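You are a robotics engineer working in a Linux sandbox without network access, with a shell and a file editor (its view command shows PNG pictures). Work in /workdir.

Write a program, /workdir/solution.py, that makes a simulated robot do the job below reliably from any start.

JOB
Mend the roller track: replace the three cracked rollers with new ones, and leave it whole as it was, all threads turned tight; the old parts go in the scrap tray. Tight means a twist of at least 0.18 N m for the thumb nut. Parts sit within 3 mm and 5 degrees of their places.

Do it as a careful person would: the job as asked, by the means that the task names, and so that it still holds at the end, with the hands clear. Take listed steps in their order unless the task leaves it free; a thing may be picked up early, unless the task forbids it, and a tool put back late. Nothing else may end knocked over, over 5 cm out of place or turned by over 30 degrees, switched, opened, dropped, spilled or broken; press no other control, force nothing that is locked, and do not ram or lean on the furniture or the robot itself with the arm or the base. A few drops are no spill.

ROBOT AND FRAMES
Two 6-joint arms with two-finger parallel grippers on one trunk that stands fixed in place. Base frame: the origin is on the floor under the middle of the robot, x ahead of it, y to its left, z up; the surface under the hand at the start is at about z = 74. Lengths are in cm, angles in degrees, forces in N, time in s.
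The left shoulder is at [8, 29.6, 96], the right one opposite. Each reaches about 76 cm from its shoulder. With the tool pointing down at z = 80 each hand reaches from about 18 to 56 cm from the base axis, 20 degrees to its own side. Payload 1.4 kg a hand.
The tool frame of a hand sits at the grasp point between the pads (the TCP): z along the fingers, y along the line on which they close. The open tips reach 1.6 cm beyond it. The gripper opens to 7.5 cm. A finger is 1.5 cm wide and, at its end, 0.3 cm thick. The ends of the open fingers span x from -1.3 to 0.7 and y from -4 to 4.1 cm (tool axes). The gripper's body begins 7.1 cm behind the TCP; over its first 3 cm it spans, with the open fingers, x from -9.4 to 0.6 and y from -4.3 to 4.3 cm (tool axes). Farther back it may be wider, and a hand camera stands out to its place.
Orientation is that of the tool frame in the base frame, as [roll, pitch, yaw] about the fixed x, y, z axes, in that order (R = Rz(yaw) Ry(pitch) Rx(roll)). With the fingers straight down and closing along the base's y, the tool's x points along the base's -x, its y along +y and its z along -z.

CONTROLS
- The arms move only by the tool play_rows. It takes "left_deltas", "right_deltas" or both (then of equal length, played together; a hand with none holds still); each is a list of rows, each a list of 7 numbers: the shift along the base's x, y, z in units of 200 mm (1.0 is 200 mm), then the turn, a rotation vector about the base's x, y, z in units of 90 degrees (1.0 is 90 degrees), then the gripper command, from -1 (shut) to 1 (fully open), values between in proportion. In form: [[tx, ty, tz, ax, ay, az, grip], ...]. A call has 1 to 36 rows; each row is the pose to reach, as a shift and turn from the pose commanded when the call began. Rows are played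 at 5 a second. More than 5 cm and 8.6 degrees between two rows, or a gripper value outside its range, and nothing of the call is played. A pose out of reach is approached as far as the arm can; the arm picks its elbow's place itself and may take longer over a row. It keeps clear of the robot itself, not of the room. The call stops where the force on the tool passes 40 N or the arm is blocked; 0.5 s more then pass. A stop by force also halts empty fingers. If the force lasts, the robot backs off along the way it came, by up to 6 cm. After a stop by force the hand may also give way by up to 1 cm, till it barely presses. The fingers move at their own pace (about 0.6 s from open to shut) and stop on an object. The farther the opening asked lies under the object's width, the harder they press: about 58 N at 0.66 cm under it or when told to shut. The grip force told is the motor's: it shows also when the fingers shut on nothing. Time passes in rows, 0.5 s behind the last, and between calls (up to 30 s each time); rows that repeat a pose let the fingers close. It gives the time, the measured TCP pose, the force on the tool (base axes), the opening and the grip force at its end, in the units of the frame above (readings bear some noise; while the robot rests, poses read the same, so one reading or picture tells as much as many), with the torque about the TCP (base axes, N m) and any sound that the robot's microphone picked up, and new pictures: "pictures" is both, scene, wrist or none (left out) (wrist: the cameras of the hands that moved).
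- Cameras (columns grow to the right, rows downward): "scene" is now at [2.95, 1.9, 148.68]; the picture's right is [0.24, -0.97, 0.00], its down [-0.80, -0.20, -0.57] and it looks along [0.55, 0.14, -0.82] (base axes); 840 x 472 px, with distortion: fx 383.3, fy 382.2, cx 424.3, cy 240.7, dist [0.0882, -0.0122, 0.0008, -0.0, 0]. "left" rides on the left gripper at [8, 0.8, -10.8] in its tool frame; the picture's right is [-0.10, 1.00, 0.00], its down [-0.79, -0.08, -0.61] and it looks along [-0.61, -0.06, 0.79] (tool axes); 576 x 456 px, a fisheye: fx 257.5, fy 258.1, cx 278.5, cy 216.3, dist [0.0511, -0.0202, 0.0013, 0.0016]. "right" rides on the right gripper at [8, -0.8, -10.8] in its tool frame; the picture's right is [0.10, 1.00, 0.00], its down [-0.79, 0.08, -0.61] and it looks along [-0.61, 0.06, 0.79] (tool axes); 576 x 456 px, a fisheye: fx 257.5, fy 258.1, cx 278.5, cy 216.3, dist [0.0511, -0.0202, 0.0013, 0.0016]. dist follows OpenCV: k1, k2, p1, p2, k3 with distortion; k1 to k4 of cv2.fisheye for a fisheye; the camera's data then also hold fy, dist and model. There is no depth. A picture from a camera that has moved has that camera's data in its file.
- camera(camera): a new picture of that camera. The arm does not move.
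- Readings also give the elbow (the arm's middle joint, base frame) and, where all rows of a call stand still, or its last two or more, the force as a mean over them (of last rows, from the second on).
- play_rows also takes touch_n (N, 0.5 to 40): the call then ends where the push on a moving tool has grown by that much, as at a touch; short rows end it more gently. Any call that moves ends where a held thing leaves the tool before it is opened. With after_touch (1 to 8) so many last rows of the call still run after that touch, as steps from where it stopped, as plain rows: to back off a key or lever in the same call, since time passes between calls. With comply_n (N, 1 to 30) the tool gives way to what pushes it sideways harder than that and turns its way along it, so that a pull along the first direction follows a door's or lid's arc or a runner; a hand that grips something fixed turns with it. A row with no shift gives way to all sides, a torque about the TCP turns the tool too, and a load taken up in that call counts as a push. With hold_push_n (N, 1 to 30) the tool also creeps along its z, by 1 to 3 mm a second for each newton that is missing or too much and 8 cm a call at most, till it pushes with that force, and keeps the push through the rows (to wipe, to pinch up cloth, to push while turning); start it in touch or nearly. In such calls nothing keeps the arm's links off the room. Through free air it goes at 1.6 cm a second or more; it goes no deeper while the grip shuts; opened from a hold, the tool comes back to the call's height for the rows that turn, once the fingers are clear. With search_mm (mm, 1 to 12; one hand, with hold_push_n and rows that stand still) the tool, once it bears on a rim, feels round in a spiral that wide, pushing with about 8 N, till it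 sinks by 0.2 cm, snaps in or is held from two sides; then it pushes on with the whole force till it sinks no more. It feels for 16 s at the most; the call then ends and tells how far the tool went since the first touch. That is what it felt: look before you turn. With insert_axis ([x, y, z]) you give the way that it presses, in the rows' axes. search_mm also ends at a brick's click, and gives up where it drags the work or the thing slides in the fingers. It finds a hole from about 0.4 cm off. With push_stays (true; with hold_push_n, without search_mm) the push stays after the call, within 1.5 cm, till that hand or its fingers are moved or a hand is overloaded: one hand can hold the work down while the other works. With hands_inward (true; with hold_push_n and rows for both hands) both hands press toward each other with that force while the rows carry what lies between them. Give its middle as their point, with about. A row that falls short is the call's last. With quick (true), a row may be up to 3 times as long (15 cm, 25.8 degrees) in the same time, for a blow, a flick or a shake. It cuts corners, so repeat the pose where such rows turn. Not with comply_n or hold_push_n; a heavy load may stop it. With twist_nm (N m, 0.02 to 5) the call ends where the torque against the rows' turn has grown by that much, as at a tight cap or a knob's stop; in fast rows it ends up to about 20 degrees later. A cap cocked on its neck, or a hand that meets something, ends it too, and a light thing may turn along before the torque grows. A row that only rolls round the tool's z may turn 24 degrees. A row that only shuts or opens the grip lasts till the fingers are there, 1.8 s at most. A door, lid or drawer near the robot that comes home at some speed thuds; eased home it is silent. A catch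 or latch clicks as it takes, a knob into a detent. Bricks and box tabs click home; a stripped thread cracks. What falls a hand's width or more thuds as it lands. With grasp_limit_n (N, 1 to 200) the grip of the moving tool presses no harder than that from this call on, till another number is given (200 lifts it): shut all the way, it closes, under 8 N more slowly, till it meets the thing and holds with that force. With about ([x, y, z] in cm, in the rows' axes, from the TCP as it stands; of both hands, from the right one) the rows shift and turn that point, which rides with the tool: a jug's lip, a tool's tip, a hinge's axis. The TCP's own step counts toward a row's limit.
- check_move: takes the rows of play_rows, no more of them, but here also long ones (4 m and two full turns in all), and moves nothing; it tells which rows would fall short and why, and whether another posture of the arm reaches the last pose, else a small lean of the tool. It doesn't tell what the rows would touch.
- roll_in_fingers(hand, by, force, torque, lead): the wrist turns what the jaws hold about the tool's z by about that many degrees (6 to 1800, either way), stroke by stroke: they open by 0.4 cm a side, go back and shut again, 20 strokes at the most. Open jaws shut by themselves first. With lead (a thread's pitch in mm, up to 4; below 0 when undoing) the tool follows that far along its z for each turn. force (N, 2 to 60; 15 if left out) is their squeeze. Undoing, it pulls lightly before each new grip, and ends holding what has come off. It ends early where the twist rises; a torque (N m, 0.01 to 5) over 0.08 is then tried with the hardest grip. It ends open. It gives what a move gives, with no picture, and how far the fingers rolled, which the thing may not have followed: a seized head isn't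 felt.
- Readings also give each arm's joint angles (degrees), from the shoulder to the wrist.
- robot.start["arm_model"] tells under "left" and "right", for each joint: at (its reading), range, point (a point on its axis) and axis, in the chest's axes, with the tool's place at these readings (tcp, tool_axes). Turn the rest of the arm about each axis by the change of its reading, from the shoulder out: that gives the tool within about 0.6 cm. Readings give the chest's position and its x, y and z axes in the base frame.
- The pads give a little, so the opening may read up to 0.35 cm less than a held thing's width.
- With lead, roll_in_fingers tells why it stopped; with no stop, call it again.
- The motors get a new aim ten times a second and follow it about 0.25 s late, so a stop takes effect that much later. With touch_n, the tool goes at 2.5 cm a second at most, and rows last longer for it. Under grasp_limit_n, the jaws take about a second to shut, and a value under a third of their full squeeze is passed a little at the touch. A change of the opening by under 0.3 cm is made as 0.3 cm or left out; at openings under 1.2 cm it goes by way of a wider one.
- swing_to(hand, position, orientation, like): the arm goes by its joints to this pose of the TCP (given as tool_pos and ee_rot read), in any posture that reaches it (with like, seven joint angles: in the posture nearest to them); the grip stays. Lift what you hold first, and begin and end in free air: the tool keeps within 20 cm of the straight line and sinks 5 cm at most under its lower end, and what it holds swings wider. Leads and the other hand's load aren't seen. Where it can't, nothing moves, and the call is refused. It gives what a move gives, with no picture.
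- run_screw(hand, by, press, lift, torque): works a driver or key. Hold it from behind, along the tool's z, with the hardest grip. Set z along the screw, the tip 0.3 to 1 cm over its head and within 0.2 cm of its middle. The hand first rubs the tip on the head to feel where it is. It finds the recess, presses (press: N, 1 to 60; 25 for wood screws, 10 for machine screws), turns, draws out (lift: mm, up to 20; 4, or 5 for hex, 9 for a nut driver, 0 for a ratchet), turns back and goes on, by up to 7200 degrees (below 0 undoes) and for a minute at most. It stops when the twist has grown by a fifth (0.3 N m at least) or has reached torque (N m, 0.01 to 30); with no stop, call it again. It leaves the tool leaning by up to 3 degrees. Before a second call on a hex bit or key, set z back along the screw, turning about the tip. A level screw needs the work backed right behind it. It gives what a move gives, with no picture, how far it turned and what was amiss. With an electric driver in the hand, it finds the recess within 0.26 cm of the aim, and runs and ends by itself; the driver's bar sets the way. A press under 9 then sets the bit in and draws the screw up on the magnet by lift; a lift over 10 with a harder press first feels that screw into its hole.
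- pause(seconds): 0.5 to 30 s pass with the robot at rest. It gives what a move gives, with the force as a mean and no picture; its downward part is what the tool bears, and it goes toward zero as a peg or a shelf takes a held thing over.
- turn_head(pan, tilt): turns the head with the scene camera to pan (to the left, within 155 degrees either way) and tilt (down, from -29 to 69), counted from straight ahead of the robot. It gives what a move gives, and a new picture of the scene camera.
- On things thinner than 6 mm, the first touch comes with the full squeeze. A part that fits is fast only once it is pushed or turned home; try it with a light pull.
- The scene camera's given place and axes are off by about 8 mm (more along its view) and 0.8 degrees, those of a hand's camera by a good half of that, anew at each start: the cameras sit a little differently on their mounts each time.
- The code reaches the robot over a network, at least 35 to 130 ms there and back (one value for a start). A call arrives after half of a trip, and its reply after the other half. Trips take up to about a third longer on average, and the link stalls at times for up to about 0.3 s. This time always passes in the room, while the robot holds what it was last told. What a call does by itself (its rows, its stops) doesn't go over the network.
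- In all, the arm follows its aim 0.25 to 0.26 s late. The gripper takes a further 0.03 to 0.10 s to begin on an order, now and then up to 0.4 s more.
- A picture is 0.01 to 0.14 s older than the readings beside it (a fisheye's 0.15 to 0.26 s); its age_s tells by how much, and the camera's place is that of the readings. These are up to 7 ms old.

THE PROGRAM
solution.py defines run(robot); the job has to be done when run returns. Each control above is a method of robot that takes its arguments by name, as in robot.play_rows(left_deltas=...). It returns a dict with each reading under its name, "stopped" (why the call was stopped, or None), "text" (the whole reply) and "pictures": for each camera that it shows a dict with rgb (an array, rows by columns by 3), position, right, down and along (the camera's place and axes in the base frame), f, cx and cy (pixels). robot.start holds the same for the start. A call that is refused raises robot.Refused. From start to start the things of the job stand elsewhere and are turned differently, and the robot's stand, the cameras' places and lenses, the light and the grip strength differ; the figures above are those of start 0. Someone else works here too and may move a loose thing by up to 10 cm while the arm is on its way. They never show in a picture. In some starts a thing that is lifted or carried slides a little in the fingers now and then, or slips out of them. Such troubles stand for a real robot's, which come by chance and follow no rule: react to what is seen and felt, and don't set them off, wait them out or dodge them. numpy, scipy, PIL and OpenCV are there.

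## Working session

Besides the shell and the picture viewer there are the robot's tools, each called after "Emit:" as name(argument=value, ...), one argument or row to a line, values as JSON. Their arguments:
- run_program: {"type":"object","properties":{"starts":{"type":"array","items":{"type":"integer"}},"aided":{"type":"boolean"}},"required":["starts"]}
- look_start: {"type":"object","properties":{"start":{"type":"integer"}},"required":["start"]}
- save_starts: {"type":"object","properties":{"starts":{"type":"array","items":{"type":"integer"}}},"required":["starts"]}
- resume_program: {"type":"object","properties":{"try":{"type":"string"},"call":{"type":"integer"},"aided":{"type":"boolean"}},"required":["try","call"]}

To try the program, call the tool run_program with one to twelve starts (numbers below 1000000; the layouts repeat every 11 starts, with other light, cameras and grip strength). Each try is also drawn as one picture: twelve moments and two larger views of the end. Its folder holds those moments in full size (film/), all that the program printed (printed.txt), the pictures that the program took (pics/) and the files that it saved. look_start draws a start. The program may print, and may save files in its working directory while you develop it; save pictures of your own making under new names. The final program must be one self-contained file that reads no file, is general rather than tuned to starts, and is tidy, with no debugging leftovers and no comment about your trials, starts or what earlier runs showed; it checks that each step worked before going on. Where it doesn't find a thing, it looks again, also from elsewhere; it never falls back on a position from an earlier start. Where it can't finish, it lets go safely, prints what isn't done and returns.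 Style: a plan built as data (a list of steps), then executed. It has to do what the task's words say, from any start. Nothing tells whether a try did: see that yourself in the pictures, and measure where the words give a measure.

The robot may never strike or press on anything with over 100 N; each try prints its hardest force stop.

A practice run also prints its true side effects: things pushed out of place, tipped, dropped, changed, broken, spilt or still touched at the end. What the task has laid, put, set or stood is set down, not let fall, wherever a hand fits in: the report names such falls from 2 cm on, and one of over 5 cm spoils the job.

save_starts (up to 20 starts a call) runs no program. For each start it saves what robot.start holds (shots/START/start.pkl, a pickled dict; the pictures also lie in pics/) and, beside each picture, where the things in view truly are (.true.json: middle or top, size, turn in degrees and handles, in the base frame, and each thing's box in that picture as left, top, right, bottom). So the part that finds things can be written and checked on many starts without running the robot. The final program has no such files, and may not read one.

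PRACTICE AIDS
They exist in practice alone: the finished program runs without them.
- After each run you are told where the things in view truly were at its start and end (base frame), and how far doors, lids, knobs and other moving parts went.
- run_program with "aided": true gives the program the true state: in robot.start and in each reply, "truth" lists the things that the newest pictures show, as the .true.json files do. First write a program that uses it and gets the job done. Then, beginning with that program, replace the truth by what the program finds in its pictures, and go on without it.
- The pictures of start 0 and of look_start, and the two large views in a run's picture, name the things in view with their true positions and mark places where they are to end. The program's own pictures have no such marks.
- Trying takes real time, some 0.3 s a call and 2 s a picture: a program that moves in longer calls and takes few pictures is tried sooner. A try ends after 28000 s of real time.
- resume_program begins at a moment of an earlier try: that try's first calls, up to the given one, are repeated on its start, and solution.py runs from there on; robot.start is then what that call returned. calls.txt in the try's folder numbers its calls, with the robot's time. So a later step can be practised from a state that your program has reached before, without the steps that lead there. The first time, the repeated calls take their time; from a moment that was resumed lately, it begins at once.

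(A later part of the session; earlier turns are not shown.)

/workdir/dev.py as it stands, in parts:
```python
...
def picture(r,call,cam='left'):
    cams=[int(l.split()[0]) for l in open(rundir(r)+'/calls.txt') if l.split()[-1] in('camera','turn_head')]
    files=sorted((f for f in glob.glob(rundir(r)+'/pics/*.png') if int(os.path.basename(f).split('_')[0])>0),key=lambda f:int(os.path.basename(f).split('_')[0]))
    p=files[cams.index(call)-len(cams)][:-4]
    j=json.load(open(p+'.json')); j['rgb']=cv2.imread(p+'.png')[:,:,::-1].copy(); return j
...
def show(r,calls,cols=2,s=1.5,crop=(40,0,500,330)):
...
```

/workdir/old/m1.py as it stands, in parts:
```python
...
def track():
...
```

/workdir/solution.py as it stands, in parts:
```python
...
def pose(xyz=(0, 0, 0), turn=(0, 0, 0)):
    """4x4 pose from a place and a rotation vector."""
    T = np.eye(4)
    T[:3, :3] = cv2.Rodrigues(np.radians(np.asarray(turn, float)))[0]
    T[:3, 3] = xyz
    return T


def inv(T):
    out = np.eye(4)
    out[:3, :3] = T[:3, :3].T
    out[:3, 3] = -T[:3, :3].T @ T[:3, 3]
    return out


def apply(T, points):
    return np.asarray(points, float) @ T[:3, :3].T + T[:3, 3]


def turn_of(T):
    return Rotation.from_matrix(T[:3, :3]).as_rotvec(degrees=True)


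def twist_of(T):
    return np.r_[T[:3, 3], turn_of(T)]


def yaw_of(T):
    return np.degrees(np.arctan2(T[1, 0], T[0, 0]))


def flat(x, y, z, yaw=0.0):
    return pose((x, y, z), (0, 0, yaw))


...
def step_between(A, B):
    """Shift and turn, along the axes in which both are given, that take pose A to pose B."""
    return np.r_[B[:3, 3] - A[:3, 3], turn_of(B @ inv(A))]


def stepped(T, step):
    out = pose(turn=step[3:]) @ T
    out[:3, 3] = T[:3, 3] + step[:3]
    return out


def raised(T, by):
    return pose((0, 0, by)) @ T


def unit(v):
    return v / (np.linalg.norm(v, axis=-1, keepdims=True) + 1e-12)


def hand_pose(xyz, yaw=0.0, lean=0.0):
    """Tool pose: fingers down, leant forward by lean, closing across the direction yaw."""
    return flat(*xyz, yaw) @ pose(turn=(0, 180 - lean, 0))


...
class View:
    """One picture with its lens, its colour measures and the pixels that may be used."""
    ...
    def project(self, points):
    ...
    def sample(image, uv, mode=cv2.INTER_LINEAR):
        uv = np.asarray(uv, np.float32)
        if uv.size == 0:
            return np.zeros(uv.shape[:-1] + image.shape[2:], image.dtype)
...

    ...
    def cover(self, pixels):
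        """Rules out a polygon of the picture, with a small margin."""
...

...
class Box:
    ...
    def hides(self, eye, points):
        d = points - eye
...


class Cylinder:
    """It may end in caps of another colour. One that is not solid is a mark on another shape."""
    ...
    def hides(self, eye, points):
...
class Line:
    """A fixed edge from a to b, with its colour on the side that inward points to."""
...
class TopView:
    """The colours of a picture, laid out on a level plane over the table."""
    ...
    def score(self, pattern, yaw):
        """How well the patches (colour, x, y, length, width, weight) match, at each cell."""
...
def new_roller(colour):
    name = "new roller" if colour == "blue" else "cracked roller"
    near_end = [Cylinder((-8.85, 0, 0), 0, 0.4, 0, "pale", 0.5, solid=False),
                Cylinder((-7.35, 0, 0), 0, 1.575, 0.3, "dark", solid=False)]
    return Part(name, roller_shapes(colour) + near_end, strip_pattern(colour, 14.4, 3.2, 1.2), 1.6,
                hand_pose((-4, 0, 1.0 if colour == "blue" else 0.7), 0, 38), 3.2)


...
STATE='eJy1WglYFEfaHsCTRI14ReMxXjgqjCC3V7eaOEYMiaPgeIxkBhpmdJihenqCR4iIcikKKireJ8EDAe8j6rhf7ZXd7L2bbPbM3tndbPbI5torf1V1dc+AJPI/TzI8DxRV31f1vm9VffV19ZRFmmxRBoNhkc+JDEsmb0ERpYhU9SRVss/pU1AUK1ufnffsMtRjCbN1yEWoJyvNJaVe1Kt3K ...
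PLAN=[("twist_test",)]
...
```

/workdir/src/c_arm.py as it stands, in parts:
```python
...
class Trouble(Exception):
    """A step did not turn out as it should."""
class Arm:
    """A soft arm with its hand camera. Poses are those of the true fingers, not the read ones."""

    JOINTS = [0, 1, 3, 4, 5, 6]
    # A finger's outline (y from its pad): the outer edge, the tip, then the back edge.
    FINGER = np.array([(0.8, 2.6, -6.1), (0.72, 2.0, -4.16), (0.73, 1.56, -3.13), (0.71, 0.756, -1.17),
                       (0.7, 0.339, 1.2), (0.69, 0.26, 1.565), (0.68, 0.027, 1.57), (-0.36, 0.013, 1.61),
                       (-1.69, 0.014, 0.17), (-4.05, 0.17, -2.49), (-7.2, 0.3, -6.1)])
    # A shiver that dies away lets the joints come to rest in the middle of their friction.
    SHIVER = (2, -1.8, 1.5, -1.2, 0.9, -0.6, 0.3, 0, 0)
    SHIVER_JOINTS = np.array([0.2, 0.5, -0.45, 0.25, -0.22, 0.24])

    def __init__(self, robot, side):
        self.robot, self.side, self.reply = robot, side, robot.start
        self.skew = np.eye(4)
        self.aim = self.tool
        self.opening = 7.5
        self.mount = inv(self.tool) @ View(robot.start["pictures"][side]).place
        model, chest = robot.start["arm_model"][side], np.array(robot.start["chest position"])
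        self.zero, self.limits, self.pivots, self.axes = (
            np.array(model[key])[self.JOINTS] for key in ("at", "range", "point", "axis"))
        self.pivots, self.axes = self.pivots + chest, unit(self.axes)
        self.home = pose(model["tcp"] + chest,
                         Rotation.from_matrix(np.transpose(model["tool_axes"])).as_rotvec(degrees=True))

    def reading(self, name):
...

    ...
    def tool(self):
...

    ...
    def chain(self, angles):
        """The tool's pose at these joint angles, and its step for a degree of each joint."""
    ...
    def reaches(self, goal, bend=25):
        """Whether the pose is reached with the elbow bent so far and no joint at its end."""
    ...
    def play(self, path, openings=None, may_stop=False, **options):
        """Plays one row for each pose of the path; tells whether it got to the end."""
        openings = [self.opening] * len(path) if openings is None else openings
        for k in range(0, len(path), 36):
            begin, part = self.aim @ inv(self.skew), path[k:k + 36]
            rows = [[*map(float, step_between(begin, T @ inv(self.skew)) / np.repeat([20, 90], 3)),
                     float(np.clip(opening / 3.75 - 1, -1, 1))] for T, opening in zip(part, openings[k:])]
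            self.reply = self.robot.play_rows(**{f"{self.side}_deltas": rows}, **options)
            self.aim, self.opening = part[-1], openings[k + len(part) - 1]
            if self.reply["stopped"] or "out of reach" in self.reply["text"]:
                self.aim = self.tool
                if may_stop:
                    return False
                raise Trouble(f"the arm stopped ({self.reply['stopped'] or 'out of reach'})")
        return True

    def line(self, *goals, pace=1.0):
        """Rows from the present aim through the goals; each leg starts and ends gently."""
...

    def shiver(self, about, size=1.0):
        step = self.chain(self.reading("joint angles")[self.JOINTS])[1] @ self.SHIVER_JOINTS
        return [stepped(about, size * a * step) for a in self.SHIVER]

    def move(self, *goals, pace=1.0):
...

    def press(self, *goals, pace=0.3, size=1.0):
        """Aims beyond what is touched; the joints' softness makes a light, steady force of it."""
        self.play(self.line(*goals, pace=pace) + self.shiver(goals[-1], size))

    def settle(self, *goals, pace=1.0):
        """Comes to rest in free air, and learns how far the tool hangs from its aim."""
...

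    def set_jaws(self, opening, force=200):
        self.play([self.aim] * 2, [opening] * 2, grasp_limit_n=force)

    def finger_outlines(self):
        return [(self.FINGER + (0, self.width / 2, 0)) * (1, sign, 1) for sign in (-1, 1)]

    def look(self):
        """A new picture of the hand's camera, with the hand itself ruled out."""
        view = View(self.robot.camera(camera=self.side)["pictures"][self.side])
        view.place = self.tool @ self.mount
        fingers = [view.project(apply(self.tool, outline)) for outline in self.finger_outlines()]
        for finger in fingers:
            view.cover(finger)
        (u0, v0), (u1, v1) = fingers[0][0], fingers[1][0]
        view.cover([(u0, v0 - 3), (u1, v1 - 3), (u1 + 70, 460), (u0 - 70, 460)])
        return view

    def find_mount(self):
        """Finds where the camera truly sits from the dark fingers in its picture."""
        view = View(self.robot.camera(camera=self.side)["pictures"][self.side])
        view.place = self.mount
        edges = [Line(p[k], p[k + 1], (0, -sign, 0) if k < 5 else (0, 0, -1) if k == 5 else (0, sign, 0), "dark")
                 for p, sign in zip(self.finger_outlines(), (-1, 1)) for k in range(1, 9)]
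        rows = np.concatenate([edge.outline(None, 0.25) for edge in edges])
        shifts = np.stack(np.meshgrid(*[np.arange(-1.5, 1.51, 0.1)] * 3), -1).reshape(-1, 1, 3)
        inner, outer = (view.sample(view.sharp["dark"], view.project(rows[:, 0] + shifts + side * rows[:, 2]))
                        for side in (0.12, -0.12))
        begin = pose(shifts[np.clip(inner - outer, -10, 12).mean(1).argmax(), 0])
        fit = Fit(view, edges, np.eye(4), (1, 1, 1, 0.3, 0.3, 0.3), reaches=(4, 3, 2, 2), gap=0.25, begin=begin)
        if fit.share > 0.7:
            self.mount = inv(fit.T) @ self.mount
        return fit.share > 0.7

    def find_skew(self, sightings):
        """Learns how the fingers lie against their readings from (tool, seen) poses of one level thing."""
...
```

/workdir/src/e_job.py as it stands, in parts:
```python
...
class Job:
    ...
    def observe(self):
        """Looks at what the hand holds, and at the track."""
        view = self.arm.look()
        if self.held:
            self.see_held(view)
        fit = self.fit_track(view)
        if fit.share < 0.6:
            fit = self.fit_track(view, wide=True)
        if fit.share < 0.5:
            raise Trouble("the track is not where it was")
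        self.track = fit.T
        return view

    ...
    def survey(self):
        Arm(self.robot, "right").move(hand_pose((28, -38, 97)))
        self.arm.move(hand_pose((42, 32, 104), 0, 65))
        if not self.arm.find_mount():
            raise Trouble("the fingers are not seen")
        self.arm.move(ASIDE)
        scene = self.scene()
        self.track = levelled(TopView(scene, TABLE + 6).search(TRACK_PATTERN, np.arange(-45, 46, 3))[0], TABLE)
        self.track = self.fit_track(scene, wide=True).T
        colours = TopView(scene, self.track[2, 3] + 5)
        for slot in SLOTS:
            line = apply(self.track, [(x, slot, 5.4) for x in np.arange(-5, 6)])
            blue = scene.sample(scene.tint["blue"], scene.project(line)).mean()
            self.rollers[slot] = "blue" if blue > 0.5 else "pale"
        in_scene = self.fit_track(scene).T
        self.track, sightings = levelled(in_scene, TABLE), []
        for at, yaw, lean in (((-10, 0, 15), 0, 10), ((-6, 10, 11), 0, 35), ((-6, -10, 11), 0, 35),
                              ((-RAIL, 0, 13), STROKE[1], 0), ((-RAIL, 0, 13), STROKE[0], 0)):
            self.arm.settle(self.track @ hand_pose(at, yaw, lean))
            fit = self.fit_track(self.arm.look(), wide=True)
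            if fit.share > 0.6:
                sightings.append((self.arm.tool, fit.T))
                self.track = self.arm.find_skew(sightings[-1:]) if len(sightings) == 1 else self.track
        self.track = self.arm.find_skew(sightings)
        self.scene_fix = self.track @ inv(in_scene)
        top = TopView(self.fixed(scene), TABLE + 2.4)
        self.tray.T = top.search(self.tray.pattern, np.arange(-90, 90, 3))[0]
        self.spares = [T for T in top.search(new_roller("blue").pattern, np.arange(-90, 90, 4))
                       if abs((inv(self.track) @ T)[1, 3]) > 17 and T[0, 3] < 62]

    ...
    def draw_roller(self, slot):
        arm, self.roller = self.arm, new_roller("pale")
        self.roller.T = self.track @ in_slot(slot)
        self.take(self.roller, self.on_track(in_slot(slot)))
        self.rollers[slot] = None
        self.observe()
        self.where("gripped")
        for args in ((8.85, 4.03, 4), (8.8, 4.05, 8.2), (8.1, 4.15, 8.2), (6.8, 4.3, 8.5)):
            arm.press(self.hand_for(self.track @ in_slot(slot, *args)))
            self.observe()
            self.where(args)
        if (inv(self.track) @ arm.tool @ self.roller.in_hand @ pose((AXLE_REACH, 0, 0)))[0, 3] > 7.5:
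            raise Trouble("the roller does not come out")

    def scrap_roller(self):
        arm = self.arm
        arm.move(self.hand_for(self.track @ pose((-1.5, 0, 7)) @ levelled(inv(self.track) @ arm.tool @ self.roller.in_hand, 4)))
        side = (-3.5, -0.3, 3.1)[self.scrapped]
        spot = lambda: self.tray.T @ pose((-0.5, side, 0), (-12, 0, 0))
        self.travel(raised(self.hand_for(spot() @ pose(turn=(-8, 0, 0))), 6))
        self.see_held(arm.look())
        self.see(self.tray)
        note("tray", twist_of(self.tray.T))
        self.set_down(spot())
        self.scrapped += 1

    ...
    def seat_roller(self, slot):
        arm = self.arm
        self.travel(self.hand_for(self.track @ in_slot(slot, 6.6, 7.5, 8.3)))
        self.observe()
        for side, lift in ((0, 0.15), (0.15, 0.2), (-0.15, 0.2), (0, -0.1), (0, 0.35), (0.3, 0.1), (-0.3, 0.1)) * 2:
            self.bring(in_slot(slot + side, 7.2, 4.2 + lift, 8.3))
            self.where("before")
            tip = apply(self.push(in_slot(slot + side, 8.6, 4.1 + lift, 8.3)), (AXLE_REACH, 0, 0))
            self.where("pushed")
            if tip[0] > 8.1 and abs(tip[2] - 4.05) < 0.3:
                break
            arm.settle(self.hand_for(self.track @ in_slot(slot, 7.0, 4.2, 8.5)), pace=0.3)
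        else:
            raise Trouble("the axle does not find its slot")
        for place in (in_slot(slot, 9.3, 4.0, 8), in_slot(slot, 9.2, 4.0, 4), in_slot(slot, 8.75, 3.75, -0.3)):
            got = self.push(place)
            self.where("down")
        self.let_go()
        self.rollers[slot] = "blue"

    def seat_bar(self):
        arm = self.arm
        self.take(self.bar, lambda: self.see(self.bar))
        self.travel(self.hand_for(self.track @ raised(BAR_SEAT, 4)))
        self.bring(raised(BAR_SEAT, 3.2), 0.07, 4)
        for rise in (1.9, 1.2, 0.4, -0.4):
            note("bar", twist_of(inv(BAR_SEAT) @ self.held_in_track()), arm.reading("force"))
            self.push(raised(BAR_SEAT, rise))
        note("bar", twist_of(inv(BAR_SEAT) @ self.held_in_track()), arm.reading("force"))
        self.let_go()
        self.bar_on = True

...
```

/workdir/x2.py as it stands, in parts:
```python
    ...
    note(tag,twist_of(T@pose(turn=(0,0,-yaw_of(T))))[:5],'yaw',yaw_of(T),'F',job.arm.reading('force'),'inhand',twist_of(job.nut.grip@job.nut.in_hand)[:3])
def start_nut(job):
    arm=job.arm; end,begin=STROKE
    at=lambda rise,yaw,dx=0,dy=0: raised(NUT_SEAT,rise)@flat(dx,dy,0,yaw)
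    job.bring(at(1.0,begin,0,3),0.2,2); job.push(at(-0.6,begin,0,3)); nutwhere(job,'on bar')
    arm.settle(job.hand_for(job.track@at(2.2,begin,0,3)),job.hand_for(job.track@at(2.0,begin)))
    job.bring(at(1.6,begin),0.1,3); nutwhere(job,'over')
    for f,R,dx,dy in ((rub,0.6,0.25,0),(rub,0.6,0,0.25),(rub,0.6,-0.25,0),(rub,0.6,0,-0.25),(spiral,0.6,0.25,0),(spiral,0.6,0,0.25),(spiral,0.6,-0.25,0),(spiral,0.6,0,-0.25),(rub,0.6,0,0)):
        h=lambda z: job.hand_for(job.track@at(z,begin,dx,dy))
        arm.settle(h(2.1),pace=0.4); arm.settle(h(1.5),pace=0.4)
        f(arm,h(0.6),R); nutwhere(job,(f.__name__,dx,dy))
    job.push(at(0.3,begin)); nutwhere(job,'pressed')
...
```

```bash
cd /workdir && mkdir -p old/v1 && cp src/*.py harness.py old/v1/ && python - <<'E'
s=open('src/c_arm.py').read()
s=s.replace('''    SHIVER_JOINTS = np.array([0.2, 0.5, -0.45, 0.25, -0.22, 0.24])
''','''    SHIVER_JOINTS = np.array([0.2, 0.5, -0.45, 0.25, -0.22, 0.24])
    STIFFNESS = np.array([108, 108, 68, 13.5, 13.5, 13.5])  # N m per radian
    # Corners of the gripper's body and of the camera's case.
    BULK = np.array([(x, y, z) for x, z in ((0.6, -7.1), (-4.5, -7.1), (-9.4, -7.1), (4, -10), (6, -8.6), (10.3, -11))
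                     for y in (-4.3, 0, 4.3)])
''')
s=s.replace('''        self.opening = 7.5
''','''        self.opening, self.view = 7.5, None
''')
s=s.replace('''            self.aim, self.opening = part[-1], openings[k + len(part) - 1]
''','''            self.aim, self.opening, self.view = part[-1], openings[k + len(part) - 1], None
''')
s=s.replace('''    def shiver(self, about, size=1.0):
        step = self.chain(self.reading("joint angles")[self.JOINTS])[1] @ self.SHIVER_JOINTS
        return [stepped(about, size * a * step) for a in self.SHIVER]
''','''    def slope(self):
        return self.chain(self.reading("joint angles")[self.JOINTS])[1]

    def shiver(self, about):
        step = self.slope() @ self.SHIVER_JOINTS
        return [stepped(about, a * step) for a in self.SHIVER]

    def bearing_down(self, T, force):
        """The aim at which the tool, held up at T, bears straight down with that force."""
        slope = self.slope()
        torques = -force * np.degrees(slope[2]) / 100
        return stepped(T, slope @ np.degrees(torques / self.STIFFNESS))
''')
s=s.replace('''    def press(self, *goals, pace=0.3, size=1.0):
        """Aims beyond what is touched; the joints' softness makes a light, steady force of it."""
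        self.play(self.line(*goals, pace=pace) + self.shiver(goals[-1], size))
''','''    def press(self, *goals, pace=0.3):
        """Aims beyond what is touched; the joints' softness makes a light, steady force of it."""
        self.play(self.line(*goals, pace=pace) + self.shiver(goals[-1]))

    def rub(self, T):
        """Bears lightly on what holds the tool up at T and feels round for a hole."""
        aim, turns = self.bearing_down(T, 1.8), np.arange(1, 26) / 7
        spiral = np.minimum(0.2 + 0.12 * turns, 0.6) * np.exp(2j * np.pi * turns)
        self.play(self.line(aim, pace=0.2) + [pose((d.real, d.imag, 0)) @ aim for d in spiral]
                  + self.shiver(aim)[2:])
''')
s=s.replace('''    def set_jaws(self, opening, force=200):
        self.play([self.aim] * 2, [opening] * 2, grasp_limit_n=force)

    def finger_outlines(self):
        return [(self.FINGER + (0, self.width / 2, 0)) * (1, sign, 1) for sign in (-1, 1)]

    def look(self):
        """A new picture of the hand's camera, with the hand itself ruled out."""
        view = View(self.robot.camera(camera=self.side)["pictures"][self.side])
        view.place = self.tool @ self.mount
        fingers = [view.project(apply(self.tool, outline)) for outline in self.finger_outlines()]
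        for finger in fingers:
            view.cover(finger)
        (u0, v0), (u1, v1) = fingers[0][0], fingers[1][0]
        view.cover([(u0, v0 - 3), (u1, v1 - 3), (u1 + 70, 460), (u0 - 70, 460)])
        return view
''','''    def set_jaws(self, opening):
        self.play([self.aim] * 2, [opening] * 2)

    def finger_outlines(self, width):
        return [(self.FINGER + (0, width / 2, 0)) * (1, sign, 1) for sign in (-1, 1)]

    def look(self):
        """The picture of the hand's camera since the last move, with the hand itself ruled out."""
        if self.view is None:
            self.view = view = View(self.robot.camera(camera=self.side)["pictures"][self.side])
            view.place = self.tool @ self.mount
            fingers = [view.project(apply(self.tool, outline)) for outline in self.finger_outlines(self.width)]
            for finger in fingers:
                view.cover(finger)
            (u0, v0), (u1, v1) = fingers[0][0], fingers[1][0]
            view.cover([(u0, v0 - 3), (u1, v1 - 3), (u1 + 70, 460), (u0 - 70, 460)])
        return self.view
''')
s=s.replace('zip(self.finger_outlines(), (-1, 1))','zip(self.finger_outlines(self.width), (-1, 1))')
open('src/c_arm.py','w').write(s)
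E
cat > src/d_parts.py <<'E'


# ---------------------------------------------------------------- the things of the job
# The track's frame: origin on the table under its middle, x along the rollers, away from the robot.

TABLE = 74.0
SLOTS = (13.0, 7.8, 2.6, -2.6, -7.8, -13.0)
RAIL, RAIL_TOP, RAIL_LENGTH = 8.7, 4.6, 32.4
AXLE_HEIGHT, AXLE_REACH = 4.0, 8.9
STUD_TOP, PITCH, THREAD_LENGTH = 7.35, 0.125, 0.78
BAR_SEAT = pose((-RAIL, 0, 5.4))
TRACK_PATTERN = [("blue", 0, 0, 13, 29, 0.8), ("yellow", RAIL, 0, 2.4, RAIL_LENGTH, 0.7),
                 ("yellow", RAIL, 0, 5, RAIL_LENGTH + 6, -0.3)]


def in_slot(slot, tip_x=AXLE_REACH, tip_z=AXLE_HEIGHT, tilt=0.0):
    """A roller's pose in the track, by the tip of its far axle and how far its near end is lifted."""
    return pose((tip_x, slot, tip_z), (0, tilt, 0)) @ pose((-AXLE_REACH, 0, 0))


def on_stud(rise, yaw):
    """The near nut's pose, that far above its seat, for a hand at that yaw."""
    return flat(-RAIL, 0, 6.95 + rise, yaw + 90)


def roller_shapes(colour, at=(0, 0, 0), weight=1.0):
    return [Cylinder(at, 0, 1.6, 14.4, colour, weight, caps=0.3)]


def bar_shapes(x=0.0, z=0.0):
    holes = [Cylinder((x, y, z + 0.8), 2, 0.36, 0, "dark", 0.7, solid=False) for y in (-10.4, 10.4)]
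    return [Box((x, 0, z), (2, RAIL_LENGTH, 1.6), "yellow")] + holes


def nut_shapes(x=0.0, z=0.0, colour=None):
    return [Cylinder((x, 0, z + 0.35), 2, 1.4, 0.8, colour), Cylinder((x, 0, z - 0.4), 2, 0.8, 0.7)]


def frame_shapes(slots_show):
    """The rails, the stud, the far bar and its nut; the near rail's notched top shows with its bar off."""
    shapes = [Box((x, 0, RAIL_TOP / 2), (2, RAIL_LENGTH, RAIL_TOP)) for x in (-RAIL, RAIL)]
    shapes += bar_shapes(RAIL, 5.4) + nut_shapes(RAIL, 6.95) + [Cylinder((-RAIL, 0, 6), 2, 0.4, 2.7)]
    ends = [-RAIL_LENGTH / 2] + [y + d for y in sorted(SLOTS) for d in (-0.67, 0.67)] + [RAIL_LENGTH / 2]
    front, back = -RAIL - 1, -RAIL + 1
    for a, b in zip(ends[::2], ends[1::2]) if slots_show else ():
        shapes += [Line((front, a, RAIL_TOP), (front, b, RAIL_TOP), (1, 0, 0), "pale"),
                   Line((front, a, RAIL_TOP), (back, a, RAIL_TOP), (0, 1, 0), "pale", 0.7),
                   Line((front, b, RAIL_TOP), (back, b, RAIL_TOP), (0, -1, 0), "pale", 0.7)]
    return shapes


def strip_pattern(colour, length, width, margin=1.5):
    outer = (length + 2 * margin, width + 2 * margin)
    return [(colour, 0, 0, length, width, 1.0 + length * width / np.prod(outer)), (colour, 0, 0, *outer, -1.0)]


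class Part:
    """A loose thing: seat is its pose in the track while it is fitted there, T its last known
    pose in the room, in_hand its pose in the tool while it is held. Each kind also tells:

    size     its length, width and height
    turns    the turns about its z that leave it the same
    lies     the heights and slopes at which it may come to lie
    spread   how far it may be from where it is expected, lying; slide: the same in the fingers
    grips    poses of the hand on it, the proper one first; width: the opening on it
    leeway   how far it may have slid from the proper grip and still be fitted
    """

    turns = (0, 180)

    def __init__(self, seat=None, T=None):
        self.seat, self.T, self.in_hand, self.aside = seat, T, None, False

    def corners(self):
        return (np.indices((2, 2, 2)).reshape(3, -1).T - 0.5) * self.size


class Roller(Part):
    size, width = (2 * AXLE_REACH, 3.2, 3.2), 3.2
    lies = ((2.0, 0), (4.0, 0), (4.0, 17), (5.0, -17), (6.8, 0))
    spread, slide = (1.5, 1.5, 1.0, 0.01, 5, 4), (0.5, 0.1, 0.4, 0.1, 4, 1)
    leeway = (1.2, 1, 0.6, 15, 8, 5)
    near_end = [Cylinder((-8.85, 0, 0), 0, 0.4, 0, "pale", 0.5, solid=False),
                Cylinder((-7.35, 0, 0), 0, 1.575, 0.3, "dark", solid=False)]

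    def __init__(self, colour, seat=None, T=None):
        super().__init__(seat, T)
        self.colour, self.cracked = colour, colour == "pale"
        self.name = "cracked roller" if self.cracked else "sound roller"
        self.shapes = roller_shapes(colour) + self.near_end
        self.pattern = strip_pattern(colour, 14.4, 3.2, 1.2)
        # Fingertips that reached lower on a new roller would pinch the ridges of its rest.
        depth = 0.7 if self.cracked else 1.05
        self.grips = (hand_pose((-4, 0, depth), 0, 38), hand_pose((0, 0, depth)))

    def fitted_shapes(self):
        return roller_shapes(self.colour, self.seat[:3, 3], 0.3 if self.cracked else 0.6)


class Bar(Part):
    name, size, width = "guide bar", (2, RAIL_LENGTH, 1.6), 2.0
    lies = ((0.8, 0), (5.4, 0), (7.5, 0))
    spread, slide = (1.5, 1.5, 0.7, 3, 0.7, 4), (0.05, 0.5, 0.3, 3, 0.5, 1)
    leeway = (1, 2.5, 0.7, 10, 5, 5)
    shapes = bar_shapes() + [Cylinder((0, 0, 0.8), 2, 0.47, 0, "dark", 2.0, solid=False)]
    pattern = strip_pattern("yellow", 2.4, RAIL_LENGTH)
    grips = (hand_pose((0, 0, 1.35), -90),)

    def fitted_shapes(self):
        return bar_shapes(*self.seat[[0, 2], 3])


class Nut(Part):
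    name, size, width = "thumb nut", (2.9, 2.9, 1.5), 2.85
    turns = (0, 45, 90, 135, -45)
    lies = ((0.75, 0), (5.5, 0), (6.95, 0), (7.8, 0))
    spread, slide = (1.5, 1.5, 0.05, 0.1, 0.1, 0.01), (0.2, 0.3, 0.01, 0.03, 0.03, 0.01)
    leeway = (0.6, 0.6, 0.6, 5, 5, 5)
    shapes = nut_shapes(colour="black") + [Cylinder((0, 0, 0.75), 2, 0.39, 0, "black", 3.0, solid=False)]
    pattern = strip_pattern("dark", 2.5, 2.5)
    grips = (hand_pose((0, 0, 1.35), -90),)

    def fitted_shapes(self):
        return nut_shapes(*self.seat[[0, 2], 3])


class Tray(Part):
    name, size, width = "scrap tray", (22.3, 13.8, 4), 3.2
    lies = ((2.0, 0),)
    spread = (1.5, 1.5, 0.7, 0.7, 0.7, 4)
    shapes = [Box((0, 0, 0), size, "red")]
    pattern = strip_pattern("red", 22.5, 14)
    # It is never gripped: these are the poses of a hand that holds a roller in it.
    grips = tuple(pose((-0.5, 0, 0), (roll, 0, 0)) @ hand_pose((-4, 0, 0.7), 0, 38) for roll in (-20, -32))
E
rm src/e_job.py
cat > src/e_bench.py <<'E'


# ---------------------------------------------------------------- where things are

ASIDE = hand_pose((27, 45, 99))
CARRY, CLEAR = TABLE + 11.5, TABLE + 9.0  # least heights of the tool and of its load on their way
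WIDE = (25, 20, 15, 10, 6, 4, 3, 2.5, 2)
NUDGES = [(0, 0, 0), (1, 0, 0), (-1, 0, 0), (0, 1, 0), (0, -1, 0)]


class Bench:
    """Keeps the places of the track and of the parts up to date from the pictures."""

    def __init__(self, robot):
        self.robot, self.arm = robot, Arm(robot, "left")
        self.track = self.ground = self.held = None
        self.nut, self.bar, self.tray = Nut(on_stud(0, 0)), Bar(BAR_SEAT), Tray()
        self.rollers = [Roller("blue", in_slot(slot)) for slot in SLOTS]
        self.scene_fix = np.eye(4)

    def roller_in(self, slot):
        return next((r for r in self.rollers if r.seat is not None and r.seat[1, 3] == slot), None)

    def place_of(self, part):
        if part is self.held:
            return self.arm.tool @ part.in_hand
        return part.T if part.seat is None else self.track @ part.seat

    def held_in_track(self):
        return inv(self.track) @ self.place_of(self.held)

    def unseat(self, part):
        part.T, part.seat = self.place_of(part), None

    def track_shapes(self, without=None):
        fitted = [p for p in (self.nut, self.bar, *self.rollers) if p.seat is not None and p is not without]
        return sum((part.fitted_shapes() for part in fitted), frame_shapes(self.bar.seat is None))

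    def load(self):
        return [(self.held.shapes, self.place_of(self.held))] if self.held else []

    def in_tray(self, T):
        if self.tray.T is None:
            return False
        return bool((np.abs((inv(self.tray.T) @ T)[:3, 3]) < (6, 6, 3.5)).all())

    # ------------------------------------------------------------ the track

    def scene(self):
        view = View(self.robot.camera(camera="scene")["pictures"]["scene"])
        view.place = self.scene_fix @ view.place
        return view

    def fit_track(self, view):
        return Fit(view, self.track_shapes(), levelled(self.track, TABLE), (1.5, 1.5, 0.3, 0.5, 0.5, 4),
                   self.load(), begin=self.track)

    def catch_track(self, view, guesses):
        """Like fit_track, for guesses that may be some centimetres off."""
        return max((Fit(view, self.track_shapes(), guess, (3, 3, 1.5, 5, 5, 8), self.load(), WIDE,
                        begin=guess @ pose(1.8 * np.array(nudge)))
                    for guess in (levelled(T, TABLE) for T in guesses) for nudge in NUDGES),
                   key=lambda fit: fit.count)

    def observe(self):
        """Looks at what the hand holds, and at the track."""
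        view = self.arm.look()
        self.see_held()
        fit = self.fit_track(view)
        if fit.share < 0.6:
            fit = max(fit, self.catch_track(view, [self.track]), key=lambda fit: fit.share)
        if fit.share < 0.45:
            raise Trouble("the track is not where it was")
        self.track = fit.T

    def sits_well(self, part):
        """Whether the last picture shows a fitted part in its seat."""
        seat = self.track @ part.seat
        fit = Fit(self.arm.look(), part.shapes[:1], seat, np.minimum(part.spread, (0.5, 0.5, 0.5, 2, 2, 2)),
                  [(self.track_shapes(part), self.track)], (6, 4, 3, 2, 2))
        off = np.abs(apply(inv(seat) @ fit.T, part.corners()) - part.corners()).max()
        note("sits", part.name, part.seat[1, 3], fit.share, fit.count, off)
        return fit.share > 0.5 and off < 0.55

    # ------------------------------------------------------------ the parts

    def see_held(self):
        part = self.held
        if part is None:
            return
        if self.arm.width < part.width - 0.7:
            raise Trouble(f"the {part.name} has slipped out")
        view, expected = self.arm.look(), self.place_of(part)
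        fit = Fit(view, part.shapes, expected, part.slide, gap=0.3)
        if fit.share < 0.4:
            fit = Fit(view, part.shapes, expected, 2 * np.array(part.slide), reaches=WIDE, gap=0.3)
            fit.share -= 0.15
        if fit.share > 0.5:
            part.in_hand = inv(self.arm.tool) @ fit.T

    def match(self, part, guess, reaches, nudge=(0, 0, 0)):
        return Fit(self.arm.look(), part.shapes, guess, part.spread,
                   [(self.track_shapes(part), self.track)] + self.load(), reaches, 0.3, guess @ pose(nudge))

    def see(self, part):
        """Looks at a part that is about where it is expected, and gives its pose."""
        if part.seat is not None:
            self.observe()
            return self.place_of(part)
        fits = [self.match(part, part.T, WIDE[3:])]
        if fits[0].share < 0.7:
            fits += [self.match(part, part.T, WIDE[2:], nudge) for nudge in NUDGES]
        fit = max(fits, key=lambda fit: fit.share)
        if fit.share < 0.45:
            raise Trouble(f"the {part.name} is not where it was")
        part.T = fit.T
        return part.T

    def is_another(self, part, T, view):
        """Whether what is seen at T is a like thing that is known to be there, or is off the table."""
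        if not (22 < T[0, 3] < 64 and -30 < T[1, 3] < 64 and -1.5 < T[2, 3] - TABLE < 10.5):
            return True
        if self.track is None:
            return False
        twins = [self.place_of(r)[:3, 3] for r in self.rollers
                 if r.seat is not None and r is not part and r.name == part.name]
        twins += [apply(self.track, (RAIL, 0, z)) for kind, z in ((self.bar, 5.4), (self.nut, 7.3)) if part is kind]
        eye = view.place[:3, 3]
        in_line = any(np.linalg.norm(np.cross(unit(T[:3, 3] - eye), twin - eye)) < 1.4 for twin in twins)
        return in_line or (part.name == "cracked roller" and self.in_tray(T))

    def search(self, part, view, heights):
        """Level poses at which a picture shows something like the part, those near its last place first."""
        yaws = [0] if part is self.nut else np.arange(-90, 90, 3)
        found = [T for height in heights for T in TopView(view, TABLE + height).search(part.pattern, yaws)
                 if not self.is_another(part, T, view)]
        last = self.place_of(part)
        return found if last is None else sorted(found, key=lambda T: np.linalg.norm((T - last)[:2, 3]))

    def spot(self, part, guess):
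        """Makes out a part in the hand's picture, at the guess or anywhere round it."""
        view = self.arm.look()
        fits = [self.match(part, guess, WIDE[3:])]
        if fits[0].share < 0.7 or self.is_another(part, fits[0].T, view):
            for height, slope in part.lies:
                for T in [levelled(guess, TABLE + height)] + self.search(part, view, [height])[:3]:
                    fits.append(self.match(part, T @ pose(turn=(0, slope, 0)), WIDE[1:]))
        fits = [fit for fit in fits if fit.share > 0.55 and fit.count > 25 and not self.is_another(part, fit.T, view)]
        note("spot", part.name, [(round(f.share, 2), f.count, np.round(f.T[:3, 3], 1)) for f in fits[:1]], len(fits))
        if fits:
            part.T = max(fits, key=lambda fit: fit.share - 0.015 * np.linalg.norm((fit.T - guess)[:2, 3])).T
        return bool(fits)

    # ------------------------------------------------------------ room

    def crowding(self, part, hand):
        """How many points of the open hand at that pose would be in other things than the part."""
        fingers = self.arm.finger_outlines(part.width + 1.5)
        points = apply(raised(hand, -0.2), np.vstack(fingers + [self.arm.BULK]))
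        things = [(self.track_shapes(part), self.track)] + [
            (p.shapes, p.T) for p in (self.tray, self.nut, self.bar, *self.rollers)
            if p is not part and p is not self.held and p.seat is None and p.T is not None]
        return sum(int(shape.hides(apply(inv(T), hand[:3, 3] + (0, 0, 500)), apply(inv(T), points)).sum())
                   for shapes, T in things for shape in shapes if shape.solid)

    def best_grip(self, part, T):
        """The part's pose, turned to suit, and a grip on it that is within reach and has room."""
        if part is self.nut:
            T = flat(*T[:3, 3], yaw_of(self.track))
        poses = sorted((T @ pose(turn=(0, 0, turn)) for turn in part.turns), key=lambda T: -T[0, 0])
        ways = [(T, grip) for grip in part.grips for T in poses if self.arm.reaches(T @ grip)]
        return min(ways, key=lambda way: self.crowding(part, way[0] @ way[1]), default=None)

    def free_spot(self, part):
        """A place for the part on the bare table, by choice in front of the track; it is then taken."""
        ground, yaw = self.ground, yaw_of(self.track)
        room = np.array(part.size[:2]) + (6.5 if part is self.nut else 4)
        wish = apply(self.track, {self.nut: (-15.5, 0, 0), self.bar: (-22.5, 0, 0)}.get(part, (-12, 27, 0)))
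        cost = (np.linalg.norm(ground.points - wish, axis=2)
                + 300 * np.maximum(0.97 - ground.score([("table", 0, 0, *room, 1.0)], yaw), 0))
        for cell in np.argsort(cost, axis=None)[:3000:10]:
            T = flat(*ground.points.reshape(-1, 3)[cell, :2], TABLE + part.size[2] / 2, yaw)
            if self.arm.reaches(T @ part.grips[0]) and not self.crowding(part, T @ part.grips[0]):
                taken = np.abs(apply(inv(T), ground.points)[..., :2]) < np.array(part.size[:2]) / 2 + 1.5
                ground.maps["table"][taken.all(2)] = 0
                return T
        raise Trouble(f"there is no room for the {part.name}")
E
cat > src/f_hands.py <<'E'


# ---------------------------------------------------------------- finding, taking and setting down

class Handler(Bench):
    """Moves the hand by what the pictures show."""

    def hand_for(self, T):
        return T @ inv(self.held.in_hand)

    def aloft(self, hand):
        """That pose of the hand, lifted till it and its load clear all that stands on the table."""
        lack = CARRY - hand[2, 3]
        if self.held:
            lack = max(lack, CLEAR - apply(hand @ self.held.in_hand, self.held.corners())[:, 2].min())
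        return raised(hand, max(lack, 0))

    def travel(self, goal):
        """Up, across and down."""
        start = self.arm.aim
        step = step_between(start, goal)
        far = np.linalg.norm(step[:2]) > 2 or np.linalg.norm(step[3:]) > 15
        ends = [self.aloft(T) for T in (start, goal) if far and self.aloft(T)[2, 3] > T[2, 3] + 0.05]
        self.arm.settle(*ends, goal)

    def steer(self, locate, within, looks=3):
        """Looks and corrects until the tool is at the pose that locate gives."""
        for _ in range(looks):
            goal = locate()
            miss = step_between(self.arm.tool, goal)
            if np.linalg.norm(miss[:3]) < within and np.linalg.norm(miss[3:]) < 6 * within:
                break
            self.arm.settle(goal, pace=0.5)

    def bring(self, place, within=0.1):
        """Steers the held part to a place in the track."""
        def locate():
            self.observe()
            if (np.abs(twist_of(self.held.in_hand @ self.held.grips[0])) > 2 * np.array(self.held.leeway)).any():
                raise Trouble(f"the {self.held.name} has turned in the fingers")
            return self.hand_for(self.track @ place)
        self.steer(locate, within)

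    def push(self, place):
        """Presses the held part toward a place in the track, and tells where it got to."""
        self.arm.press(self.hand_for(self.track @ place), pace=0.2)
        self.observe()
        return self.held_in_track()

    def lookouts(self):
        """Pictures of the table: from the head with the arm aside, then from the hand above it."""
        self.travel(ASIDE)
        yield self.scene()
        for x, y in ((42, 12), (42, 38), (40, -8), (50, 25), (34, 25)):
            self.travel(hand_pose((x, y, TABLE + 20), 0, 25))
            yield self.arm.look()

    def guesses(self, part):
        if self.place_of(part) is not None:
            yield self.place_of(part)
        for view in self.lookouts():
            yield from self.search(part, view, sorted({part.lies[0][0], part.lies[-1][0]}))[:3]

    def find(self, part):
        """Brings the hand over a part, wherever it now is."""
        if part.seat is not None:
            self.travel(self.aloft(self.place_of(part) @ part.grips[0]))
            self.observe()
            if part is self.nut or self.sits_well(part):
                return
            self.unseat(part)
        for guess in self.guesses(part):
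            way = self.best_grip(part, levelled(guess, min(guess[2, 3], TABLE + 7)))
            if way:
                self.travel(self.aloft(way[0] @ way[1]))
                if self.spot(part, guess):
                    return self.settle_seat(part)
        raise Trouble(f"the {part.name} is not to be seen")

    def settle_seat(self, part):
        """Notes it if a part that was thought to be loose is in a seat of the track."""
        seats = {self.nut: [on_stud(THREAD_LENGTH, 0)], self.bar: [BAR_SEAT], self.tray: []}.get(
            part, [in_slot(slot) for slot in SLOTS if not self.roller_in(slot)])
        there = inv(self.track) @ part.T
        for seat in seats:
            square = part is self.nut or abs(there[0, 0]) > np.cos(np.radians(2.5))
            if square and (np.abs((there - seat)[:3, 3]) < (0.6, 0.6, 1.2 if part is self.nut else 0.45)).all():
                part.seat = seat

    def take(self, part):
        """Grips a part that has been found."""
        arm, grip = self.arm, part.grips[0]
        if part.seat is None:
            way = self.best_grip(part, part.T)
            if way is None:
                raise Trouble(f"the {part.name} is out of reach")
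            part.T, grip = way
        arm.set_jaws(part.width + 1.5)
        self.travel(raised(self.place_of(part) @ grip, 3))
        self.steer(lambda: raised(self.see(part) @ grip, 3), 0.25)
        self.steer(lambda: self.see(part) @ grip, 0.13, 4)
        note("take", part.name, step_between(arm.tool, self.place_of(part) @ grip))
        arm.set_jaws(0)
        if abs(arm.width - part.width + 0.1) > 0.35:
            raise Trouble(f"the {part.name} is not between the fingers")
        self.hold(part)

    def hold(self, part):
        part.in_hand = inv(self.arm.tool) @ self.see(part)
        self.held, part.seat, part.aside = part, None, False

    def lift(self):
        self.arm.move(raised(self.arm.aim, 2.5), pace=0.4)
        self.arm.move(self.aloft(self.arm.aim))
        self.see_held()

    def fetch(self, part):
        """Takes a loose part up in its proper grip."""
        self.take(part)
        self.lift()
        slid = twist_of(part.in_hand @ part.grips[0])
        note("slid", part.name, slid)
        if (np.abs(slid) > part.leeway).any():
            raise Trouble(f"the {part.name} has to be gripped anew")

    def let_go(self, seat=None):
        part = self.held
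        part.T, part.seat, self.held = self.place_of(part), seat, None
        self.arm.set_jaws(part.width + 1.2)
        self.arm.move(raised(self.arm.aim, 4.5), pace=0.6)

    def lower(self, T):
        """Lowers the held part till it rests; tells whether it got down to T."""
        self.travel(raised(self.hand_for(T), 4))
        self.see_held()
        self.arm.press(raised(self.hand_for(T), 1.2), pace=0.5)
        if self.place_of(self.held)[2, 3] > T[2, 3] + 2.0:
            return False
        self.arm.press(self.arm.bearing_down(self.hand_for(T), 2))
        note("lowered", self.held.name, step_between(T, self.place_of(self.held)), self.arm.reading("force"))
        return self.place_of(self.held)[2, 3] < T[2, 3] + 0.9

    def put_aside(self):
        part = self.held
        if not self.lower(self.free_spot(part)):
            self.lift()
            raise Trouble(f"something lies where the {part.name} was to go")
        self.let_go()
        self.see(part)
        part.aside = True
E
cat > src/g_job.py <<'E'


# ---------------------------------------------------------------- the steps

STROKE = (-75, 69)  # yaws of the hand between which it turns the nut
CLIMB = PITCH * (STROKE[1] - STROKE[0]) / 360
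TILT = 8.3  # a roller tilted so far clears the near rail and still fits under the far bar
TIGHT = 0.38  # N m as read: well over the 0.18 asked, also after the wrist's own friction
OFFSETS = [(0, 0), (0, 0), (-1, 0), (0, 1), (0, -1), (1, 0), (-1, 1), (1, -1), (-1, -1), (1, 1)]


class Job(Handler):
    def __init__(self, robot):
        super().__init__(robot)
        self.surveyed, self.tight = False, True
        self.lanes = [-3.5, -0.3, 3.1, 1.4, -1.9]
        # Where the pictures place the bar and the nut while the stud centres them.
        self.bar_bias, self.nut_bias = np.zeros(3), np.zeros(3)

    # ------------------------------------------------------------ taking stock

    def find_track(self):
        """Finds the track from the head, which is turned if need be; gives the picture."""
        self.travel(ASIDE)
        for pan, tilt in ((None, None), (25, 50), (0, 50), (12, 60)):
            if pan is not None:
                self.robot.turn_head(pan=pan, tilt=tilt)
            scene = self.scene()
            guesses = TopView(scene, TABLE + 6).search(TRACK_PATTERN, np.arange(-45, 46, 3), 0.3, 2)
            fit = self.catch_track(scene, guesses) if guesses else None
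            note("track in scene", fit and (fit.share, fit.count))
            if fit and fit.share > 0.45:
                self.track = fit.T
                return scene
        raise Trouble("the track is not to be seen")

    def survey(self):
        """Learns how the cameras and the fingers truly sit, and where everything is."""
        arm = self.arm
        Arm(self.robot, "right").move(hand_pose((28, -38, 97)))
        arm.set_jaws(7.5)
        for lookout in (hand_pose((42, 32, 104), 0, 65), hand_pose((42, 40, 104), 25, 75), ASIDE):
            arm.move(lookout)
            if arm.find_mount():
                break
        scene = self.find_track()
        self.rollers = []
        for slot in SLOTS:
            top = scene.project(apply(self.track, [(x, slot, 5.4) for x in np.arange(-5, 6)]))
            colour = "blue" if scene.sample(scene.tint["blue"], top).mean() > 0.5 else "pale"
            self.rollers.append(Roller(colour, in_slot(slot)))
        if sum(roller.cracked for roller in self.rollers) != 3:
            raise Trouble("the three cracked rollers are not told from the others")
        in_scene = self.fit_track(scene).T
        self.track, sightings = levelled(in_scene, TABLE), []
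        for at, yaw, lean in (((-10, 0, 15), 0, 10), ((-6, 10, 12), 0, 35), ((-6, -10, 12), 0, 35),
                              ((-RAIL, 0, 13), STROKE[1], 0), ((-RAIL, 0, 13), STROKE[0], 0)):
            arm.settle(self.track @ hand_pose(at, yaw, lean))
            fit = self.catch_track(arm.look(), [self.track])
            note("sighting", fit.share, twist_of(fit.T))
            if fit.share < 0.55 or sightings and np.linalg.norm((fit.T - self.track)[:3, 3]) > 2.5:
                raise Trouble("the track is not where it was")
            sightings.append((arm.tool, fit.T))
            if len(sightings) in (1, 5):
                self.track = arm.find_skew(sightings)
        fix = self.track @ inv(in_scene)
        self.scene_fix, scene.place, arm.view = fix @ self.scene_fix, fix @ scene.place, None
        self.ground = TopView(scene, TABLE)
        self.tray.T = next(iter(self.search(self.tray, scene, [2.4])), None)
        places = sorted(self.search(Roller("blue"), scene, [2.4])[:3], key=lambda T: T[1, 3])
        self.rollers += [Roller("blue", T=T) for T in (places + [None] * 3)[:3]]
        self.surveyed = True
        note("survey", twist_of(arm.skew), twist_of(self.track), [r.colour for r in self.rollers], [T[:3, 3] for T in places], self.tray.T[:3, 3])

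    def get_clear(self):
        """Lets go of what is down in the track or on the table, and lifts the hand."""
        arm, part = self.arm, self.held
        arm.play([arm.aim] * 2, may_stop=True)
        if part:
            low = apply(self.place_of(part), part.corners())[:, 2].min() - TABLE
            over_track = (np.abs(self.held_in_track()[:2, 3]) < (10, 17)).all()
            if arm.width < part.width - 0.7 or low < (6.9 if part is self.nut else 4.9) * over_track + 0.7 * (not over_track):
                self.unseat(part)
                self.held = None
        if not self.held:
            arm.play([arm.aim] * 2, [min(max(arm.width + 1.2, 3.5), 7.5)] * 2, may_stop=True)
        arm.play(arm.line(self.aloft(raised(arm.aim, 2)), pace=0.4), may_stop=True)

    def take_stock(self):
        if not self.surveyed:
            return self.survey()
        self.ground = TopView(self.find_track(), TABLE)
        self.track = levelled(self.track, TABLE)
        if self.held and self.held.name != "cracked roller":
            self.put_aside()
        if not self.held and self.bar.aside:
            self.look_over_rollers()

    def look_over_rollers(self):
        """Notes the sound rollers that are not in their seats; tells whether there are none."""
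        astray = []
        for side in (1, -1):
            self.travel(self.track @ hand_pose((-7, 7.8 * side, 12), 0, 30))
            self.observe()
            astray += [r for r in self.rollers if r.seat is not None and r.seat[1, 3] * side > 0
                       and not r.cracked and not self.sits_well(r)]
        for roller in astray:
            self.unseat(roller)
        return not astray

    def check_rollers(self):
        if not self.look_over_rollers():
            raise Trouble("a roller is out of its slots")

    # ------------------------------------------------------------ the nut

    def nut_rise(self):
        return (self.nut.seat - on_stud(0, 0))[2, 3]

    def nut_hand(self, rise, yaw):
        return self.track @ on_stud(rise, yaw) @ self.nut.grips[0]

    def swing(self, rise, begin, end, climb=0.0, step=8.0):
        """Rows that turn the hand round the stud."""
        count = int(np.ceil(abs(end - begin) / step))
        return self.arm.line(self.nut_hand(rise, begin)) + [
            self.nut_hand(rise + climb * t, begin + (end - begin) * t) for t in np.arange(1, count + 1) / count]

    def grip_nut(self, yaw):
        self.nut.seat = seat = on_stud(self.nut_rise(), yaw)
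        self.find(self.nut)
        self.take(self.nut)
        self.held, self.nut.seat = None, seat

    def regrip_nut(self, begin, end, look):
        arm, rise = self.arm, self.nut_rise()
        arm.set_jaws(4.3)
        path = self.swing(rise, begin, end)
        arm.play(path + arm.shiver(path[-1]))
        self.nut.seat = on_stud(rise, end)
        if look:
            self.steer(lambda: self.see(self.nut) @ self.nut.grips[0], 0.15, 2)
        arm.set_jaws(0)
        if abs(arm.width - self.nut.width) > 0.4:
            self.unseat(self.nut)
            raise Trouble("the thumb nut is not between the fingers")

    def comes_off(self, hand):
        """A light pull on the nut, from that pose of the hand; it is undone if the thread holds."""
        low = self.arm.tool[2, 3]
        self.arm.move(raised(hand, 1.3))
        note("pull", self.arm.tool[2, 3] - low, self.arm.reading("force"))
        if self.arm.tool[2, 3] - low > 0.45:
            return True
        self.arm.move(hand)
        return False

    def unscrew_nut(self):
        (begin, end), self.tight = STROKE, False
        self.grip_nut(begin)
        for stroke in range(1, 25):
            self.arm.play(self.swing(self.nut_rise(), begin, end, CLIMB))
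            self.nut.seat = seat = on_stud(min(self.nut_rise() + CLIMB, THREAD_LENGTH), end)
            if self.nut_rise() > THREAD_LENGTH - 0.12:
                self.hold(self.nut)
                self.see_held()
                self.nut_bias = np.clip((self.held_in_track() - seat)[:3, 3], -0.25, 0.25)
                note("nut bias", stroke, self.nut_bias)
                if self.comes_off(self.track @ seat @ self.nut.grips[0]):
                    return
                self.held, self.nut.seat = None, seat
            self.regrip_nut(end, begin, stroke % 4 == 0)
        raise Trouble("the thumb nut does not come off")

    def remove_nut(self):
        if self.nut.seat is None:
            self.find(self.nut)
        if self.nut.seat is None:
            self.take(self.nut)
        else:
            self.unscrew_nut()
        self.lift()
        self.put_aside()

    def start_nut(self):
        """Sets the nut on the stud and turns it till the thread holds against a pull."""
        arm, (end, begin), rests = self.arm, STROKE, STUD_TOP - 6.2
        self.find(self.nut)
        self.nut.seat = None
        self.fetch(self.nut)
        self.travel(self.hand_for(self.track @ on_stud(2.4, begin)))
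        for dx, dy in OFFSETS[:6]:
            shift = pose(self.nut_bias + (0.2 * dx, 0.2 * dy, 0))
            self.bring(shift @ on_stud(rests + 0.45, begin))
            arm.rub(self.hand_for(self.track @ shift @ on_stud(rests - 0.15, begin)))
            note("nut rubbed", (self.held_in_track() - on_stud(0, 0))[:3, 3], arm.reading("force"))
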